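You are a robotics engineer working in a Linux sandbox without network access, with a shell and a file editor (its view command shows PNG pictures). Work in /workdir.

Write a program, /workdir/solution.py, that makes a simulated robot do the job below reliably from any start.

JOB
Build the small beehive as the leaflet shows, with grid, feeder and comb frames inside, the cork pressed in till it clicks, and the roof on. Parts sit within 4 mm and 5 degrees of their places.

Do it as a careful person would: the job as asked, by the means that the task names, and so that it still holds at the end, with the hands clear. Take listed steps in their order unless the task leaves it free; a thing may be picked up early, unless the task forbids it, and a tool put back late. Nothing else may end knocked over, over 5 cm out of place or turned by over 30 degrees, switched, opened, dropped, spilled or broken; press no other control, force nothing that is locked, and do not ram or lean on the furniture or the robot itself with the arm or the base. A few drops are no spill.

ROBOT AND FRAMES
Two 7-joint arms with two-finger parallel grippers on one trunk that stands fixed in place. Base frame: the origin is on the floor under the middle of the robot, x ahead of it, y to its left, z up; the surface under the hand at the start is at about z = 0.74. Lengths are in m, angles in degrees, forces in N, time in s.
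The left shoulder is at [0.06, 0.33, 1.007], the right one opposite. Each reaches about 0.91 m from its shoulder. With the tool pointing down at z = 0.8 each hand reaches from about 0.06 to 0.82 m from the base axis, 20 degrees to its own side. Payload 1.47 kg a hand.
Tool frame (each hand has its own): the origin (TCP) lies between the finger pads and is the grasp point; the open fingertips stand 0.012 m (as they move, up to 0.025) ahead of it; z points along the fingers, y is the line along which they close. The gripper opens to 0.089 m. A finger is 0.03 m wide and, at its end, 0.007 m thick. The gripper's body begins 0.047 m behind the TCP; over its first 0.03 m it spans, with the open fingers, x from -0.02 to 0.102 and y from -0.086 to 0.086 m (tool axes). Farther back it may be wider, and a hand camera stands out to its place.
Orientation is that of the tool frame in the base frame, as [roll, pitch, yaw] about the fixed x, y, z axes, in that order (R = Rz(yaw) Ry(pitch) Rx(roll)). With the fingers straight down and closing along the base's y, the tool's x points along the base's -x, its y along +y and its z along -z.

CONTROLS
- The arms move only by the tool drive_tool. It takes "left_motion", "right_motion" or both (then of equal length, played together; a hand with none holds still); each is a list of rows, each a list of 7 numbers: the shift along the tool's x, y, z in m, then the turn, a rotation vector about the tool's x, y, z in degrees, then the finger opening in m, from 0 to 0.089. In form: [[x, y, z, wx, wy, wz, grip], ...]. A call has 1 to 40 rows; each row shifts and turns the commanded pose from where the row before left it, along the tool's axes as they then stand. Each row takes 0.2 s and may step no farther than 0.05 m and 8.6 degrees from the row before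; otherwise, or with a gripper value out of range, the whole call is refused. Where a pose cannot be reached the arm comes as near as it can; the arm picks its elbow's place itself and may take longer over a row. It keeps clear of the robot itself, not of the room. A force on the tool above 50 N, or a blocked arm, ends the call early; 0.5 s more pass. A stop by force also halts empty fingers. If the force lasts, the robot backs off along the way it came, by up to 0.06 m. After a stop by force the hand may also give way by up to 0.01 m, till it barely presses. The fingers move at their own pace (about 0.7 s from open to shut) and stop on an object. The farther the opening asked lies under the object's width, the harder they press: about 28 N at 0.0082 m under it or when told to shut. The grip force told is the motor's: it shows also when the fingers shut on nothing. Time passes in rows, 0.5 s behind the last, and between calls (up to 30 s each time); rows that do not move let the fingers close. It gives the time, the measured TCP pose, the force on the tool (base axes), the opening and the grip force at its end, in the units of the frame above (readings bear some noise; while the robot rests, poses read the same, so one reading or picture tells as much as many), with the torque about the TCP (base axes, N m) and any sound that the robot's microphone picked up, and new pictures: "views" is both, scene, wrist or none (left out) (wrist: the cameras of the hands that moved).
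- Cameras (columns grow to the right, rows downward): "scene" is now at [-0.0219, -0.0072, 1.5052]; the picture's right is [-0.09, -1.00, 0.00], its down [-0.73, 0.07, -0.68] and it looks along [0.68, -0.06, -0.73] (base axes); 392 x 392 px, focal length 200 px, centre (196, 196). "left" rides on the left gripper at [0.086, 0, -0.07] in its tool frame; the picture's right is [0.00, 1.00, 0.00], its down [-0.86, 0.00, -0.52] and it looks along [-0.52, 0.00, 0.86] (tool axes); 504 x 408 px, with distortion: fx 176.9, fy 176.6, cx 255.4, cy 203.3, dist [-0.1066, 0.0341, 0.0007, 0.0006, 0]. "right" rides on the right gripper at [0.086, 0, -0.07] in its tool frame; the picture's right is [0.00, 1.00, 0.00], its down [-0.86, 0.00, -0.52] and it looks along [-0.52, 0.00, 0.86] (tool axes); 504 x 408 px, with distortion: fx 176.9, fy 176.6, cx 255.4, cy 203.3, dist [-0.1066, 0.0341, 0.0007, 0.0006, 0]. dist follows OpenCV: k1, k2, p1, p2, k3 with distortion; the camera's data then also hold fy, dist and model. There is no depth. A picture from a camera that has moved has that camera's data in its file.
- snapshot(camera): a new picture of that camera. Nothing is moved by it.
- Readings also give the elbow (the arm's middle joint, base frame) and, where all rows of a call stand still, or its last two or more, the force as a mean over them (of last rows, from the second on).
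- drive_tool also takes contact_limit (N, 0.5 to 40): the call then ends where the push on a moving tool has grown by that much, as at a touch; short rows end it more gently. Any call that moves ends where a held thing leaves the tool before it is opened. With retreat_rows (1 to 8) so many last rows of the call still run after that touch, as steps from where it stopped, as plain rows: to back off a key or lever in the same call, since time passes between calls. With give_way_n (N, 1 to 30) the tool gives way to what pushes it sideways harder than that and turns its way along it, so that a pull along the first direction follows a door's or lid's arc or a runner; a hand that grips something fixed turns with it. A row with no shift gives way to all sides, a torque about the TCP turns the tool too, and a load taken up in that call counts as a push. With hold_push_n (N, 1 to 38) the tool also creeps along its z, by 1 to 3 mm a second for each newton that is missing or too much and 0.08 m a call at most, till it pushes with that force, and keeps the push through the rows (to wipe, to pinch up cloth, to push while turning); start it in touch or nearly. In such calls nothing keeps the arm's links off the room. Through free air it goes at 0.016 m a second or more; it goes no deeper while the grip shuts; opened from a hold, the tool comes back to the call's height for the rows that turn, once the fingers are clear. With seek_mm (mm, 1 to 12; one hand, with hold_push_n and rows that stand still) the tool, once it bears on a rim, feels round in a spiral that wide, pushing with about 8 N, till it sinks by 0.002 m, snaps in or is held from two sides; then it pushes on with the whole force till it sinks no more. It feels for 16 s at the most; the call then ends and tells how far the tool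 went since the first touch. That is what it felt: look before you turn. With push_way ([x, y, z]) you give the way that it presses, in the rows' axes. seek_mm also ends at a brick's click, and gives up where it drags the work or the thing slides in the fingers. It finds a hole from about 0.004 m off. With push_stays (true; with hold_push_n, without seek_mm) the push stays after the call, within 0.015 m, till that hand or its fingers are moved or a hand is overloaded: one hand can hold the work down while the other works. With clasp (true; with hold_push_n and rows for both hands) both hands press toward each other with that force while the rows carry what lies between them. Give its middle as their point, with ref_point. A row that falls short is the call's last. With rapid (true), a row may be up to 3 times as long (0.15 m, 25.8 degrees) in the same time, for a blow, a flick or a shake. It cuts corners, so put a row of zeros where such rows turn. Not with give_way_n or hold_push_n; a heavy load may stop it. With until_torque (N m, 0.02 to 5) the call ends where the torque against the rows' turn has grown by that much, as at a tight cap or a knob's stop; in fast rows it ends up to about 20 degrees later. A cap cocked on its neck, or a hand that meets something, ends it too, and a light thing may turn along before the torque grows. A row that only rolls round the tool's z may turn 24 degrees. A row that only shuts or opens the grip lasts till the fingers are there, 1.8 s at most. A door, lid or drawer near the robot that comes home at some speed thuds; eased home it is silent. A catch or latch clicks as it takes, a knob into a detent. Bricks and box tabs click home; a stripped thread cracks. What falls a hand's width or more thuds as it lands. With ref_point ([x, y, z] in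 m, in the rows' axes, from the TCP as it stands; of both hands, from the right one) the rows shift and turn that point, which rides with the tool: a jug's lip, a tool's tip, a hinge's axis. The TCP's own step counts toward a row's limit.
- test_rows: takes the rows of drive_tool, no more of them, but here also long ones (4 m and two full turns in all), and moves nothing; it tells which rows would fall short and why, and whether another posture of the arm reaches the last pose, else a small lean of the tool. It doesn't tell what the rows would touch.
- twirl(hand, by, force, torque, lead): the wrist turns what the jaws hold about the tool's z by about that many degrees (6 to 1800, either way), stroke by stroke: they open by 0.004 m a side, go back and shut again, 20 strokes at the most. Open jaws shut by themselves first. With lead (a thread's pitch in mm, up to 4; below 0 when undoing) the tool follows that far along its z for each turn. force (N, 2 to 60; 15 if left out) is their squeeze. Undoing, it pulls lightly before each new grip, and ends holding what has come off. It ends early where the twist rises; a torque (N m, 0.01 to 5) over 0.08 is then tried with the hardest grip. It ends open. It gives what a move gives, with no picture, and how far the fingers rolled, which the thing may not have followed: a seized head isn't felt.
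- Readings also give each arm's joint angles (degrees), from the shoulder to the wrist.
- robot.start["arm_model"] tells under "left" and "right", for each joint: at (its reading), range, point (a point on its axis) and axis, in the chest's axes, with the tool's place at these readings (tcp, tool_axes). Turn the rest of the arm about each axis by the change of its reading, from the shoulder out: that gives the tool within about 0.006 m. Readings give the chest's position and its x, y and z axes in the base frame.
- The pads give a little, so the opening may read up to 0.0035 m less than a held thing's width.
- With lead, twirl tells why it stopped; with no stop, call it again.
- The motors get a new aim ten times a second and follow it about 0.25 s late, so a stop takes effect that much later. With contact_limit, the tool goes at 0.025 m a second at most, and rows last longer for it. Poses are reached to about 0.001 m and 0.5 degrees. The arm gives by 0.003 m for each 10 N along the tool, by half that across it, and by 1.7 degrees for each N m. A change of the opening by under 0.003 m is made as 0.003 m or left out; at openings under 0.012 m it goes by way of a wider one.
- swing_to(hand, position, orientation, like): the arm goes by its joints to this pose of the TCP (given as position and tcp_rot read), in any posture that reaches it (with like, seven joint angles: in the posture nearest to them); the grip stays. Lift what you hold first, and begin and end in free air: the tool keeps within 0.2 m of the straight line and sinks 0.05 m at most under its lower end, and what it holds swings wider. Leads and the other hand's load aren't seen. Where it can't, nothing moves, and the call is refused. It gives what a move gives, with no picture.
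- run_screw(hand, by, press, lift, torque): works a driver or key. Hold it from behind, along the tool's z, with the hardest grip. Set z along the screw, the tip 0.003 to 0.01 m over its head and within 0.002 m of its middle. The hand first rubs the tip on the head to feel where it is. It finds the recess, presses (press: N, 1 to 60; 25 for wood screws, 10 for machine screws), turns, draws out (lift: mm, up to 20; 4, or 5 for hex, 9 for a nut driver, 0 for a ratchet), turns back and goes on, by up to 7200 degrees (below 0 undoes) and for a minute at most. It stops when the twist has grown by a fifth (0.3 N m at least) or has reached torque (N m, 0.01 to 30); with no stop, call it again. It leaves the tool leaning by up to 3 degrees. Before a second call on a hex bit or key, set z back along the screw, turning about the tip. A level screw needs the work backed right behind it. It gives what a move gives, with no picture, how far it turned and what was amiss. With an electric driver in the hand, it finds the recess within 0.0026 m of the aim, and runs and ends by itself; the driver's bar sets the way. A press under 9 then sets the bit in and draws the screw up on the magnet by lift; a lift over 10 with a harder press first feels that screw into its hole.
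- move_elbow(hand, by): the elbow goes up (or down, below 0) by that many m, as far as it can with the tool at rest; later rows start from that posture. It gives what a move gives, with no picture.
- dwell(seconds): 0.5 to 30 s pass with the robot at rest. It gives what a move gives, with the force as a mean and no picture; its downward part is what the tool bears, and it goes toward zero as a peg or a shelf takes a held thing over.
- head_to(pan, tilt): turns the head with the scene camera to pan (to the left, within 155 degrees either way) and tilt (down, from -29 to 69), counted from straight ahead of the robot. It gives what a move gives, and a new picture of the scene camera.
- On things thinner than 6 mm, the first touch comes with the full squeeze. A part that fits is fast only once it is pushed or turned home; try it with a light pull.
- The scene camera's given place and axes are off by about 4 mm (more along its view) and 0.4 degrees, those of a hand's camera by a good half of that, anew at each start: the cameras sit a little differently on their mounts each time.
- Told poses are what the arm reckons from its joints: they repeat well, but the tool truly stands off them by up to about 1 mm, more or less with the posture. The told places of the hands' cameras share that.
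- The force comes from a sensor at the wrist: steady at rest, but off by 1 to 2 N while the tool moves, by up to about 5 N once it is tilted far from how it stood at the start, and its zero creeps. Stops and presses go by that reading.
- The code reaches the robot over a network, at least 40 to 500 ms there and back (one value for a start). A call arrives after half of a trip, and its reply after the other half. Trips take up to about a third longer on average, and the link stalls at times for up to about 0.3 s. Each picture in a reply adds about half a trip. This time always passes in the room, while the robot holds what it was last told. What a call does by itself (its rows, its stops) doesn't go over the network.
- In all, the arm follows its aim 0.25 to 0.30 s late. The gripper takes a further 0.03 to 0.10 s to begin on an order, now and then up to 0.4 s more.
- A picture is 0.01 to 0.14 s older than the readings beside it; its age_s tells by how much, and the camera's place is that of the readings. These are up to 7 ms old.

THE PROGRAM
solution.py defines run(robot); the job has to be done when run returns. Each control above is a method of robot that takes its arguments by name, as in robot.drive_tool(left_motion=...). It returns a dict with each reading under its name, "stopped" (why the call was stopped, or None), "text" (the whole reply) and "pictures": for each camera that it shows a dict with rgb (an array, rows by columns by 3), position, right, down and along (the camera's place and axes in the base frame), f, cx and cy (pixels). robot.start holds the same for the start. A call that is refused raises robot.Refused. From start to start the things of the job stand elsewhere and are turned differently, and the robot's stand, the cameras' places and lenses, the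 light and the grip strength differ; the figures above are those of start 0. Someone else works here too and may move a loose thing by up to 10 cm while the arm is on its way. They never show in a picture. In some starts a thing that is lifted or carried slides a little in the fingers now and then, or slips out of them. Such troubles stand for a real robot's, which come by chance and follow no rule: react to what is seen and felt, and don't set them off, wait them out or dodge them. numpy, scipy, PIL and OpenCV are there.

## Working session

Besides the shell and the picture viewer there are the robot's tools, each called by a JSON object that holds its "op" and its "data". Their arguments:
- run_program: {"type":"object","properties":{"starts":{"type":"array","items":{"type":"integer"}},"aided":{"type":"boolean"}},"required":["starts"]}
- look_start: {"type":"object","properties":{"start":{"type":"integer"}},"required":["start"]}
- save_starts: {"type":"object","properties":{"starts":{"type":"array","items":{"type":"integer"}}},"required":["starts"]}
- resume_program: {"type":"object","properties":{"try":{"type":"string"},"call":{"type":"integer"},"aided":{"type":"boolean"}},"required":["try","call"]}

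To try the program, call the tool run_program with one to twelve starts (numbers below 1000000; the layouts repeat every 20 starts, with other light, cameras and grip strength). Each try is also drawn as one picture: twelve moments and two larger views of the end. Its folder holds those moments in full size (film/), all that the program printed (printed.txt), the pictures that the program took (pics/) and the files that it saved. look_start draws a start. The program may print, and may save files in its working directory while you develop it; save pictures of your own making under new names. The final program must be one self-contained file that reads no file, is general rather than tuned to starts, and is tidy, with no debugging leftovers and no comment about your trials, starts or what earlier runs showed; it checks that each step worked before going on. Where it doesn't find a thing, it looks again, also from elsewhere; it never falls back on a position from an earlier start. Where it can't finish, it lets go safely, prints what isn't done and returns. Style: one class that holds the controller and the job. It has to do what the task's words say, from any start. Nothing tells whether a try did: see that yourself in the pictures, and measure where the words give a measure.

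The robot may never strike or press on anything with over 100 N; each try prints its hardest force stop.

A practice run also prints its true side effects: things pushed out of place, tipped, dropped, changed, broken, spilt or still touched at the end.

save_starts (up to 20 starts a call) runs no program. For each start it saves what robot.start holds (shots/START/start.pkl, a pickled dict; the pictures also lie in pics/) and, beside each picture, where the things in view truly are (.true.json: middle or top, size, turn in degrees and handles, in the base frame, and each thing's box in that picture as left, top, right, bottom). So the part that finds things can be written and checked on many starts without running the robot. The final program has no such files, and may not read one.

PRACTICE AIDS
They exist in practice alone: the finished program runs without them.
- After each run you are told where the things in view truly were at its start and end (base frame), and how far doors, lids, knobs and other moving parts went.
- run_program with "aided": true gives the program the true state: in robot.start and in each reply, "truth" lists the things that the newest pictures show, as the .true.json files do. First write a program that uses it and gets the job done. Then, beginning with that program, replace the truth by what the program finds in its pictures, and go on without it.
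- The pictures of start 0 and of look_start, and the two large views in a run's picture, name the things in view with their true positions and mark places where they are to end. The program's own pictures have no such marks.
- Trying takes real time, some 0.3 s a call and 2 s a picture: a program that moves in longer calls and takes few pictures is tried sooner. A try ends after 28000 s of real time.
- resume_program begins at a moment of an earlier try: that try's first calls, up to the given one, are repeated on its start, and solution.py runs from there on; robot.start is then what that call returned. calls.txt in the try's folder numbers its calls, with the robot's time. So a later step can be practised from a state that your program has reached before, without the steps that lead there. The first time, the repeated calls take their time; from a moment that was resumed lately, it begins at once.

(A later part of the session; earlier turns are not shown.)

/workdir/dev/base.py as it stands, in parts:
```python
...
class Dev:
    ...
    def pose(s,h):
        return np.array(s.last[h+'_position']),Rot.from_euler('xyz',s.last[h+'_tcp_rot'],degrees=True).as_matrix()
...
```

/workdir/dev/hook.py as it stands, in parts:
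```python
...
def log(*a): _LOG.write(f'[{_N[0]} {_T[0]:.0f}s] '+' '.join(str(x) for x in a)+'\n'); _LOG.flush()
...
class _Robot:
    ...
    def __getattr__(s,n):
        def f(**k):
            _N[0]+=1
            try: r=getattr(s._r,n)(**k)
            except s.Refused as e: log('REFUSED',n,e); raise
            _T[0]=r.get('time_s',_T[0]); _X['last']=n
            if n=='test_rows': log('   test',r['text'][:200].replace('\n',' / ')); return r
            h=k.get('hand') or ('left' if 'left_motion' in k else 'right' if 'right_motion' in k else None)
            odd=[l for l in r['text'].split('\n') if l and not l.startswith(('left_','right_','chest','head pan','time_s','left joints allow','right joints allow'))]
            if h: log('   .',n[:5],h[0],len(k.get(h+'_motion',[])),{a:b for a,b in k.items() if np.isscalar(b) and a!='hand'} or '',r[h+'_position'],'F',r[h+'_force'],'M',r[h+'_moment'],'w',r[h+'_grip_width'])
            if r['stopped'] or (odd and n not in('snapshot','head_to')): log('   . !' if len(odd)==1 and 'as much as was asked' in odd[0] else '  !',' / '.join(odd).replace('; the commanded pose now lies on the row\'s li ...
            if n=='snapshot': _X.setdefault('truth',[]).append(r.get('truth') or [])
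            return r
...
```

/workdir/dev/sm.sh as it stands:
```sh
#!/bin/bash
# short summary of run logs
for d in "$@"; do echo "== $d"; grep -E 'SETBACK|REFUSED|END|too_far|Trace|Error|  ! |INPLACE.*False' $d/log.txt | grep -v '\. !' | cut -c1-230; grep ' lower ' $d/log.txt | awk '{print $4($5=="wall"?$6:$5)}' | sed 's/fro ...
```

```bash
cd /workdir && dev/sm.sh runs/014*
```

```text
== runs/014_start1
[396 816s]   ! the right tool went since the first touch: [0.0004, 0.0024, -0.0094] / heard: snap / stopped in row 10 (right hand): it sank and bears again, or is held from two sides; the commanded pose is now the measured one ['t
[434 888s] END ['yellow wall', 'blue wall', 'white wall 1', 'white wall 2', 'grid', 'feeder', 'frame 1', 'frame 2', 'frame 3', 'gate', 'cover', 'cork', 'roof'] cpu 65
yellow:1 blue:1 white1:1 white2:1 grid:1 feeder:1 frame1:1 frame2:1 frame3:1 gate:1 cover:1 cork:1 roof:1 
== runs/014_start2
[56 142s] SETBACK the hive floor, the rack or the leaflet is not to be seen
[56 142s] END [] cpu 67

== runs/014_start4
[138 295s]   ! the right upper arm leant on something, up to 16 N / stops so far: 1 / stopped (right hand): the arm was blocked (upper arm on something outside); the commanded pose is now the measured one ['the right upper arm lea
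[139 297s]   ! stops so far: 1 ['stops so far']
[143 300s]   ! stops so far: 1 ['stops so far']
[144 301s]   ! stops so far: 1 ['stops so far']
[145 309s]   ! stops so far: 1 / stopped in row 36 (left hand): the force on the tool changed by as much as was asked ['stops so far']
[148 311s]   ! stops so far: 1 ['stops so far']
[149 313s]   ! stops so far: 1 ['stops so far']
[152 318s]   ! stops so far: 1 ['stops so far']
[153 321s]   ! stops so far: 1 ['stops so far']
[154 322s]   ! stops so far: 1 ['stops so far']
[155 326s]   ! stops so far: 1 ['stops so far']
[156 328s]   ! stops so far: 1 ['stops so far']
[158 330s]   ! stops so far: 1 ['stops so far']
[159 332s]   ! stops so far: 1 ['stops so far']
[161 335s]   ! stops so far: 1 ['stops so far']
[162 336s]   ! stops so far: 1 ['stops so far']
[163 337s]   ! stops so far: 1 ['stops so far']
[164 340s]   ! stops so far: 1 ['stops so far']
[165 342s]   ! stops so far: 1 ['stops so far']
[166 344s]   ! stops so far: 1 ['stops so far']
[167 350s]   ! stops so far: 1 ['stops so far']
[168 353s]   ! stops so far: 1 ['stops so far']
[172 355s]   ! stops so far: 1 ['stops so far']
[173 356s]   ! stops so far: 1 ['stops so far']
[174 363s]   ! stops so far: 1 / stopped in row 30 (left hand): the force on the tool changed by as much as was asked ['stops so far']
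[177 364s]   ! stops so far: 1 ['stops so far']
[178 366s]   ! stops so far: 1 ['stops so far']
[181 369s]   ! stops so far: 1 ['stops so far']
[182 374s]   ! stops so far: 1 ['stops so far']
[183 377s]   ! stops so far: 1 ['stops so far']
[184 378s]   ! stops so far: 1 ['stops so far']
[185 383s]   ! stops so far: 1 ['stops so far']
[186 387s]   ! stops so far: 1 ['stops so far']
[187 390s]   ! stops so far: 1 ['stops so far']
[189 391s]   ! stops so far: 1 ['stops so far']
[190 394s]   ! stops so far: 1 ['stops so far']
[192 396s]   ! stops so far: 1 ['stops so far']
[193 397s]   ! stops so far: 1 ['stops so far']
[194 398s]   ! stops so far: 1 ['stops so far']
[195 401s]   ! stops so far: 1 ['stops so far']
[196 405s]   ! stops so far: 1 ['stops so far']
[197 408s]   ! stops so far: 1 ['stops so far']
[198 412s]   ! stops so far: 1 ['stops so far']
[199 415s]   ! stops so far: 1 ['stops so far']
[203 417s]   ! stops so far: 1 ['stops so far']
[204 418s]   ! stops so far: 1 ['stops so far']
[205 425s]   ! stops so far: 1 / stopped in row 30 (right hand): the force on the tool changed by as much as was asked ['stops so far']
[208 426s]   ! stops so far: 1 ['stops so far']
[209 428s]   ! stops so far: 1 ['stops so far']
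[212 431s]   ! stops so far: 1 ['stops so far']
[213 436s]   ! stops so far: 1 ['stops so far']
[214 440s]   ! stops so far: 1 ['stops so far']
[215 442s]   ! stops so far: 1 ['stops so far']
[216 444s]   ! stops so far: 1 ['stops so far']
[217 446s]   ! stops so far: 1 ['stops so far']
[219 448s]   ! stops so far: 1 ['stops so far']
[220 450s]   ! stops so far: 1 ['stops so far']
[222 453s]   ! stops so far: 1 ['stops so far']
[223 454s]   ! stops so far: 1 ['stops so far']
[224 455s]   ! stops so far: 1 ['stops so far']
[225 457s]   ! stops so far: 1 ['stops so far']
[226 462s]   ! stops so far: 1 ['stops so far']
[227 464s]   ! stops so far: 1 ['stops so far']
[228 470s]   ! stops so far: 1 ['stops so far']
[229 472s]   ! stops so far: 1 ['stops so far']
[233 475s]   ! stops so far: 1 ['stops so far']
[234 476s]   ! stops so far: 1 ['stops so far']
[235 483s]   ! stops so far: 1 / stopped in row 34 (right hand): the force on the tool changed by as much as was asked ['stops so far']
[238 485s]   ! stops so far: 1 ['stops so far']
[239 487s]   ! stops so far: 1 ['stops so far']
[242 490s]   ! stops so far: 1 ['stops so far']
[243 494s]   ! stops so far: 1 ['stops so far']
[244 498s]   ! stops so far: 1 ['stops so far']
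[245 499s]   ! stops so far: 1 ['stops so far']
[246 504s]   ! stops so far: 1 ['stops so far']
[247 506s]   ! stops so far: 1 ['stops so far']
[248 508s]   ! stops so far: 1 ['stops so far']
[250 510s]   ! stops so far: 1 ['stops so far']
[251 512s]   ! stops so far: 1 ['stops so far']
[253 514s]   ! stops so far: 1 ['stops so far']
[254 516s]   ! stops so far: 1 ['stops so far']
[255 517s]   ! stops so far: 1 ['stops so far']
[256 519s]   ! stops so far: 1 ['stops so far']
[257 522s]   ! stops so far: 1 ['stops so far']
[258 524s]   ! stops so far: 1 ['stops so far']
[259 527s]   ! stops so far: 1 ['stops so far']
[260 530s]   ! stops so far: 1 ['stops so far']
[264 532s]   ! stops so far: 1 ['stops so far']
[265 533s]   ! stops so far: 1 ['stops so far']
[266 539s]   ! stops so far: 1 / stopped in row 27 (left hand): the force on the tool changed by as much as was asked ['stops so far']
[269 541s]   ! stops so far: 1 ['stops so far']
[270 542s]   ! stops so far: 1 ['stops so far']
[271 542s]   ! stops so far: 1 ['stops so far']
[272 544s]   ! stops so far: 1 / stopped in row 3 (left hand): the force on the tool changed by as much as was asked ['stops so far']
[275 545s]   ! stops so far: 1 ['stops so far']
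[276 546s]   ! stops so far: 1 ['stops so far']
[277 547s]   ! stops so far: 1 / stopped in row 1 (left hand): the force on the tool changed by as much as was asked ['stops so far']
[278 548s]   ! stops so far: 1 / stopped in row 2 (left hand): the force on the tool changed by as much as was asked ['stops so far']
[281 550s]   ! stops so far: 1 ['stops so far']
[282 550s]   ! stops so far: 1 ['stops so far']
[283 552s]   ! stops so far: 1 ['stops so far']
[284 554s]   ! stops so far: 1 / stopped in row 9 (left hand): the force on the tool changed by as much as was asked ['stops so far']
[287 555s]   ! stops so far: 1 ['stops so far']
[288 556s]   ! stops so far: 1 ['stops so far']
[289 557s]   ! stops so far: 1 ['stops so far']
[290 558s]   ! stops so far: 1 / stopped in row 4 (left hand): the force on the tool changed by as much as was asked ['stops so far']
[293 560s]   ! stops so far: 1 ['stops so far']
[294 561s]   ! stops so far: 1 ['stops so far']
[295 562s]   ! stops so far: 1 / stopped in row 1 (left hand): the force on the tool changed by as much as was asked ['stops so far']
[296 564s]   ! stops so far: 1 / stopped in row 5 (left hand): the force on the tool changed by as much as was asked ['stops so far']
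[298 564s] SETBACK the frame 1 or the hive is not where it should be
[299 567s]   ! stops so far: 1 ['stops so far']
[300 572s]   ! stops so far: 1 ['stops so far']
[301 575s]   ! stops so far: 1 ['stops so far']
[302 580s]   ! stops so far: 1 ['stops so far']
[305 583s]   ! stops so far: 1 ['stops so far']
[307 586s]   ! stops so far: 1 ['stops so far']
[309 588s]   ! stops so far: 1 ['stops so far']
[311 591s]   ! stops so far: 1 ['stops so far']
[313 597s]   ! stops so far: 1 ['stops so far']
[315 600s]   ! stops so far: 1 ['stops so far']
[316 604s]   ! stops so far: 1 ['stops so far']
[317 632s]   ! stops so far: 1 ['stops so far']
[318 635s]   ! stops so far: 1 ['stops so far']
[319 638s]   ! stops so far: 1 ['stops so far']
[320 640s]   ! stops so far: 1 ['stops so far']
[323 640s] SETBACK the frame 1 or the hive is not where it should be
[324 644s]   ! stops so far: 1 ['stops so far']
[325 648s]   ! stops so far: 1 ['stops so far']
[326 651s]   ! stops so far: 1 ['stops so far']
[327 655s]   ! stops so far: 1 ['stops so far']
[330 659s]   ! stops so far: 1 ['stops so far']
[332 661s]   ! stops so far: 1 ['stops so far']
[334 664s]   ! stops so far: 1 ['stops so far']
[336 666s]   ! stops so far: 1 ['stops so far']
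[338 673s]   ! stops so far: 1 ['stops so far']
[340 675s]   ! stops so far: 1 ['stops so far']
[341 680s]   ! stops so far: 1 ['stops so far']
[342 705s]   ! stops so far: 1 ['stops so far']
[343 707s]   ! stops so far: 1 ['stops so far']
[344 710s]   ! stops so far: 1 ['stops so far']
[345 713s]   ! stops so far: 1 ['stops so far']
[348 713s] SETBACK the frame 1 or the hive is not where it should be
[349 716s]   ! stops so far: 1 ['stops so far']
[350 721s]   ! stops so far: 1 ['stops so far']
[351 723s]   ! stops so far: 1 ['stops so far']
[352 728s]   ! stops so far: 1 ['stops so far']
[355 731s]   ! stops so far: 1 ['stops so far']
[357 734s]   ! stops so far: 1 ['stops so far']
[359 736s]   ! stops so far: 1 ['stops so far']
[361 739s]   ! stops so far: 1 ['stops so far']
[363 745s]   ! stops so far: 1 ['stops so far']
[365 748s]   ! stops so far: 1 ['stops so far']
[366 752s]   ! stops so far: 1 ['stops so far']
[367 780s]   ! stops so far: 1 ['stops so far']
[368 782s]   ! stops so far: 1 ['stops so far']
[369 785s]   ! stops so far: 1 ['stops so far']
[370 788s]   ! stops so far: 1 ['stops so far']
[373 788s] SETBACK the frame 1 or the hive is not where it should be
[374 791s]   ! stops so far: 1 ['stops so far']
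[375 796s]   ! stops so far: 1 ['stops so far']
[376 799s]   ! stops so far: 1 ['stops so far']
[377 803s]   ! stops so far: 1 ['stops so far']
[380 807s]   ! stops so far: 1 ['stops so far']
[382 809s]   ! stops so far: 1 ['stops so far']
[384 811s]   ! stops so far: 1 ['stops so far']
[386 814s]   ! stops so far: 1 ['stops so far']
[388 820s]   ! stops so far: 1 ['stops so far']
[390 823s]   ! stops so far: 1 ['stops so far']
[391 828s]   ! stops so far: 1 ['stops so far']
[392 854s]   ! stops so far: 1 ['stops so far']
[393 857s]   ! stops so far: 1 ['stops so far']
[394 860s]   ! stops so far: 1 ['stops so far']
[395 863s]   ! stops so far: 1 ['stops so far']
[398 863s] SETBACK the frame 1 or the hive is not where it should be
[399 866s]   ! stops so far: 1 ['stops so far']
[400 870s]   ! stops so far: 1 ['stops so far']
[401 873s]   ! stops so far: 1 ['stops so far']
[402 878s]   ! stops so far: 1 ['stops so far']
[405 881s]   ! stops so far: 1 ['stops so far']
[407 884s]   ! stops so far: 1 ['stops so far']
[409 886s]   ! stops so far: 1 ['stops so far']
[411 889s]   ! stops so far: 1 ['stops so far']
[413 895s]   ! stops so far: 1 ['stops so far']
[415 898s]   ! stops so far: 1 ['stops so far']
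[416 902s]   ! stops so far: 1 ['stops so far']
[417 930s]   ! stops so far: 1 ['stops so far']
[418 932s]   ! stops so far: 1 ['stops so far']
[419 936s]   ! stops so far: 1 ['stops so far']
[420 938s]   ! stops so far: 1 ['stops so far']
[423 938s] SETBACK the frame 1 or the hive is not where it should be
[424 942s]   ! stops so far: 1 ['stops so far']
[425 946s]   ! stops so far: 1 ['stops so far']
[426 949s]   ! stops so far: 1 ['stops so far']
[427 953s]   ! stops so far: 1 ['stops so far']
[430 957s]   ! stops so far: 1 ['stops so far']
[432 959s]   ! stops so far: 1 ['stops so far']
[434 961s]   ! stops so far: 1 ['stops so far']
[436 964s]   ! stops so far: 1 ['stops so far']
[438 970s]   ! stops so far: 1 ['stops so far']
[440 973s]   ! stops so far: 1 ['stops so far']
[441 978s]   ! stops so far: 1 ['stops so far']
[441 978s] SETBACK the frame 2 could not be built in
[442 1001s]   ! stops so far: 1 ['stops so far']
[443 1003s]   ! stops so far: 1 ['stops so far']
[444 1004s]   ! stops so far: 1 / stopped in row 3 (left hand): the force on the tool changed by as much as was asked ['stops so far']
[445 1006s]   ! heard: thud / stops so far: 1 ['heard', 'stops so far']
[446 1008s]   ! heard: thud, thud / stops so far: 1 ['heard', 'stops so far']
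[447 1010s]   ! stops so far: 1 ['stops so far']
[448 1012s]   ! stops so far: 1 ['stops so far']
[449 1016s]   ! stops so far: 1 ['stops so far']
[449 1016s] END ['yellow wall', 'blue wall', 'white wall 1', 'white wall 2', 'grid', 'feeder', 'frame 2'] cpu 195
yellow:1 blue:2 white1:1 white2:1 grid:1 feeder:1 frame2:1 frame1:6 
== runs/014_start8
[29 67s] REFUSED swing_to it found no way there; nothing moved
[29 67s] SETBACK swing_to was refused: it found no way there; nothing moved
[282 639s]   ! heard: thud / stopped (right hand): the held thing left the tool; the commanded pose is now the measured one ['heard']
[282 639s] SETBACK the frame 3 has left the fingers
[337 769s] SETBACK the hive or the frame 3 is not to be seen
[337 769s] END ['yellow wall', 'blue wall', 'white wall 1', 'white wall 2', 'grid', 'feeder', 'frame 1', 'frame 2'] cpu 73
yellow:1 blue:1 white1:1 white2:1 grid:1 feeder:1 frame1:1 frame2:1 
```

```bash
cd /workdir && sed -i "s/'left joints allow',/'stops so far','left joints allow',/; s/x.startswith(('left','right','stopped'))/x.startswith(('left','right','stop'))/" dev/hook.py && sed -i '/! stops so far: 1/d' runs/014_start4/log.txt && cat > dev/sm.sh <<'E'
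#!/bin/bash
# short summary of run logs
for d in "$@"; do echo "== $d"; grep -E 'SETBACK|END|Trace|Error|  ! |INPLACE.*False' $d/log.txt | grep -vE '\. !|heard: snap' | sed -E "s/END \[.*('[a-z 0-9]+')\]/END \1/; s/out of reach, approached as far as the arm can//; s/; the commanded pose.*//" | cut -c1-170 | head -${N:-12}; grep ' lower ' $d/log.txt | awk '{print $4($5=="wall"?$6:$5)}' | sed 's/from//' | uniq -c | awk '$1>1{printf "%s:%s ",$2,$1}'; echo; done
E
cat > dev/lg.sh <<'E'
#!/bin/bash
# lg.sh run from to [width]
awk -F'[][ ]' -v a=$2 -v b=$3 '$2>=a && $2<=b' /workdir/runs/$1/log.txt | grep -v '\. !' | sed -E "s/'contact_limit': //; s/ M \[[^]]*\]//; s/ +/ /g; s/out of reach, approached as far as the arm can//" | cut -c1-${4:-150}
E
chmod +x dev/lg.sh; grep -E 'find' runs/014_start2/log.txt | cut -c1-100 | grep -E 'hive|panels|leaflet'; dev/lg.sh 014_start4 133 139 200; dev/lg.sh 014_start4 259 298 | grep -vE 'drive|felt'; dev/lg.sh 014_start8 272 282
```

```text
[30 67s]  find m1 hive True (716.4 -78.7 809.0 -0.0 -0.0 -93.1) 0.59
[30 67s]  find m1 panels True (693.6 227.9 821.0 -0.0 -0.0 -93.3) 0.67
[30 67s]  find m1 leaflet False  
[56 142s]  find m2 hive True (714.9 -77.0 809.0 -0.0 -0.0 -93.4) 0.81
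[56 142s]  find m2 panels True (692.8 227.6 821.0 -0.0 -0.0 -93.8) 0.67
[56 142s]  find m2 leaflet False  
[133 281s] . drive l 1 [0.6094, 0.2848, 0.8337] F [-1.1, -0.5, -0.2] w 0.008
[133 281s] took white wall 2 w 0.008 force 27.9
[134 282s] . drive l 1 {15} [0.6098, 0.2848, 0.8491] F [0.3, -0.3, -0.9] w 0.008
[135 284s] . drive l 10 [0.6094, 0.2858, 1.0595] F [0.2, -0.1, -1.2] w 0.008
[135 284s] plan white wall 2 0.0 left w8 lean0 (-0.0 0.0 78.8 0.0 180.0 0.0)
[136 288s] . swing l 0 [0.4855, -0.0654, 1.061] F [0.6, -0.1, -0.6] w 0.008
[137 291s] . drive l 10 [0.4852, -0.0643, 0.9811] F [0.2, 0.0, -1.0] w 0.008
[138 295s] . swing r 0 [0.3042, -0.0909, 1.0604] F [0.4, 0.5, 0.2] w 0.0889
[138 295s] ! the right upper arm leant on something, up to 16 N / stops so far: 1 / stopped (right hand): the arm was blocked (upper arm on something outside); the commanded pose is now the measured o
[139 297s] . drive r 10 [0.3017, -0.088, 1.0449] F [0.2, 0.2, 0.9] w 0.0889
[259 527s] . swing r 0 [0.3759, -0.1104, 1.0601] F [0.7, 0.2, 0.0] w 0.0889
[261 530s] test every row is in reach
[263 530s] m40 lr | frame 1 0.53 (0.9 0.0 9.1 -0.0 -0.7 0.0) | hive 0.86 (0.4 -0.4 0.0 0.0 0.0 0.0) 
[266 539s] lower frame 1 from (0.1 0.3 86.0 -0.0 0.0 0.1) to (1.1 0.1 9.5 0.0 -0.2 0.1) F [0.7, 0.2, 0.9]
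[268 539s] m41 lr | frame 1 0.32 (-0.8 -0.0 1.4 0.0 0.7 -0.0) | hive 0.90 (0.7 0.2 0.0 0.0 0.0 0.0) 
[268 539s] seated frame 1 False (0.7 0.5 10.9 -0.0 0.6 0.0) truth [0.4 0.8 0. ] yaw 0 tilt 1
[272 544s] lower frame 1 from (-0.2 -0.7 14.8 0.0 0.2 -0.1) to (0.6 -0.4 10.6 -0.0 -0.3 -0.1) F [-2.0, 0.6, 0.3]
[274 544s] m42 lr | frame 1 0.37 (-0.5 -0.0 0.0 0.0 0.4 -0.0) | hive 0.89 (-0.1 -0.2 0.0 0.0 0.0 -0.1) 
[274 544s] seated frame 1 False (0.2 0.9 10.6 -0.0 0.0 0.1) truth [0.3 1.8 0. ] yaw 0 tilt 1
[278 548s] lower frame 1 from (0.5 -0.1 17.3 -0.1 -0.3 0.0) to (-0.1 0.8 18.3 -0.1 0.0 -0.1) F [0.0, 0.5, -0.4]
[280 548s] m43 lr | frame 1 0.40 (-0.1 -0.0 -0.9 0.0 0.1 0.0) | hive 0.84 (0.9 0.2 0.0 0.0 0.0 -0.2) 
[280 548s] seated frame 1 False (0.4 2.0 17.4 -0.1 0.1 0.3) truth [1.4 1.8 8. ] yaw 1 tilt 1
[284 554s] lower frame 1 from (0.8 -0.1 21.5 0.0 -0.3 0.1) to (-0.5 0.4 9.2 0.1 0.4 0.1) F [0.8, -0.1, -0.2]
[286 554s] m44 lr | frame 1 0.35 (0.5 0.0 1.4 -0.0 -0.3 0.0) | hive 0.84 (-0.2 0.2 0.0 0.0 0.0 -0.0) 
[286 554s] seated frame 1 False (0.5 0.8 10.6 0.1 0.1 0.2) truth [0.5 0.7 0. ] yaw 1 tilt 1
[290 558s] lower frame 1 from (-0.3 -0.2 14.3 0.0 0.0 -0.0) to (-0.2 0.0 10.8 0.1 0.1 -0.1) F [-0.3, -0.4, -0.6]
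[292 558s] m45 lr | frame 1 0.34 (-0.0 -0.0 -0.5 0.0 0.1 0.0) | hive 0.86 (0.2 -0.2 0.0 0.0 0.0 -0.0) 
[292 558s] seated frame 1 False (0.9 1.1 10.3 0.1 0.2 0.0) truth [1.4 1.8 0. ] yaw 0 tilt 0
[296 564s] lower frame 1 from (-0.1 -0.4 15.9 0.0 0.2 -0.2) to (0.6 -0.6 10.9 -0.0 -0.4 -0.1) F [-2.2, 0.7, 0.6]
[298 564s] m46 lr | frame 1 0.30 (-0.8 0.0 -0.0 0.0 0.3 0.0) | hive 0.87 (-0.2 0.1 0.0 0.0 0.0 -0.0) FAIL
[298 564s] SETBACK the frame 1 or the hive is not where it should be
[272 620s] . swing r 0 [0.4036, 0.2147, 1.0602] F [0.4, -0.1, 0.3] w 0.089
[273 624s] . drive r 10 [0.4183, 0.2429, 0.9534] F [0.7, 0.0, 0.3] w 0.089
[274 624s] m42 r | frame 3 1.00 (1.1 -1.3 0.0 0.0 0.0 0.0) 
[275 626s] . drive r 1 [0.4184, 0.2427, 0.9539] F [0.8, -0.2, 0.2] w 0.0259
[276 628s] . drive r 7 [0.4182, 0.2398, 0.8842] F [0.3, 0.0, 0.4] w 0.0259
[277 628s] m43 r | frame 3 0.96 (-0.2 -0.5 0.0 0.0 0.0 -0.0) 
[278 632s] . drive r 3 {6} [0.4175, 0.24, 0.8334] F [0.2, -0.2, 0.3] w 0.0259
[279 633s] . drive r 1 [0.4173, 0.2398, 0.8334] F [0.2, -0.1, 0.6] w 0.0157
[279 633s] took frame 3 w 0.0157 force 28.1
[280 634s] . drive r 1 {15} [0.4173, 0.2397, 0.8489] F [0.6, -0.4, -0.1] w 0.0157
[281 637s] . drive r 10 [0.4036, 0.2167, 1.0593] F [0.4, 0.0, 0.2] w 0.0157
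[281 637s] plan frame 3 0.4 right w16 lean0 (-0.0 0.0 79.0 0.0 180.0 0.0)
[282 639s] . swing r 0 [0.6182, -0.0822, 1.0633] F [0.2, 0.1, 2.1] w 0.0
[282 639s] ! heard: thud / stopped (right hand): the held thing left the tool; the commanded pose is now the measured one ['heard']
[282 639s] SETBACK the frame 3 has left the fingers
```

```bash
cd /workdir && ls . dev src runs | head -120 && wc -l src/*
```

```text
.:
dev
pics
runs
shots
solution.py
src
start0
view

dev:
b1.py
ba.py
ba2.py
ba3.py
base.py
big.py
build.sh
col1.py
col2.py
col3.py
cols.pkl
dims.py
e1.py
e2.py
e3.py
e4.py
e5.py
e6.py
e7.py
e8.py
ed.py
hook.py
lay.py
lg.sh
m1.py
m2.pkl
m2.py
m2v.py
m3.pkl
m3.py
m4.py
m5.py
mv.py
sm.sh
src_bak1
src_bak2
t1.py
t2.py
t3.py
t4.py
t5.py
t6.py
t7.py
t8.py
t9.py
tr.py
vis.py
x1.py
x2.py
z1.py
z2.py
zm.py

runs:
002_start1
003_start6
004_start1
004_start10
004_start13
004_start6
005_start1
006_start18
007_start11
007_start19
007_start2
007_start4
007_start9
008_start6
009_start6
010_start6
011_start6
012_start1
012_start2
012_start8
013_start1
014_start1
014_start2
014_start4
014_start8

src:
p1_geo.py
p2_vision.py
p3_plan.py
p4_job.py
  312 src/p1_geo.py
  360 src/p2_vision.py
  261 src/p3_plan.py
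  498 src/p4_job.py
 1431 total
```

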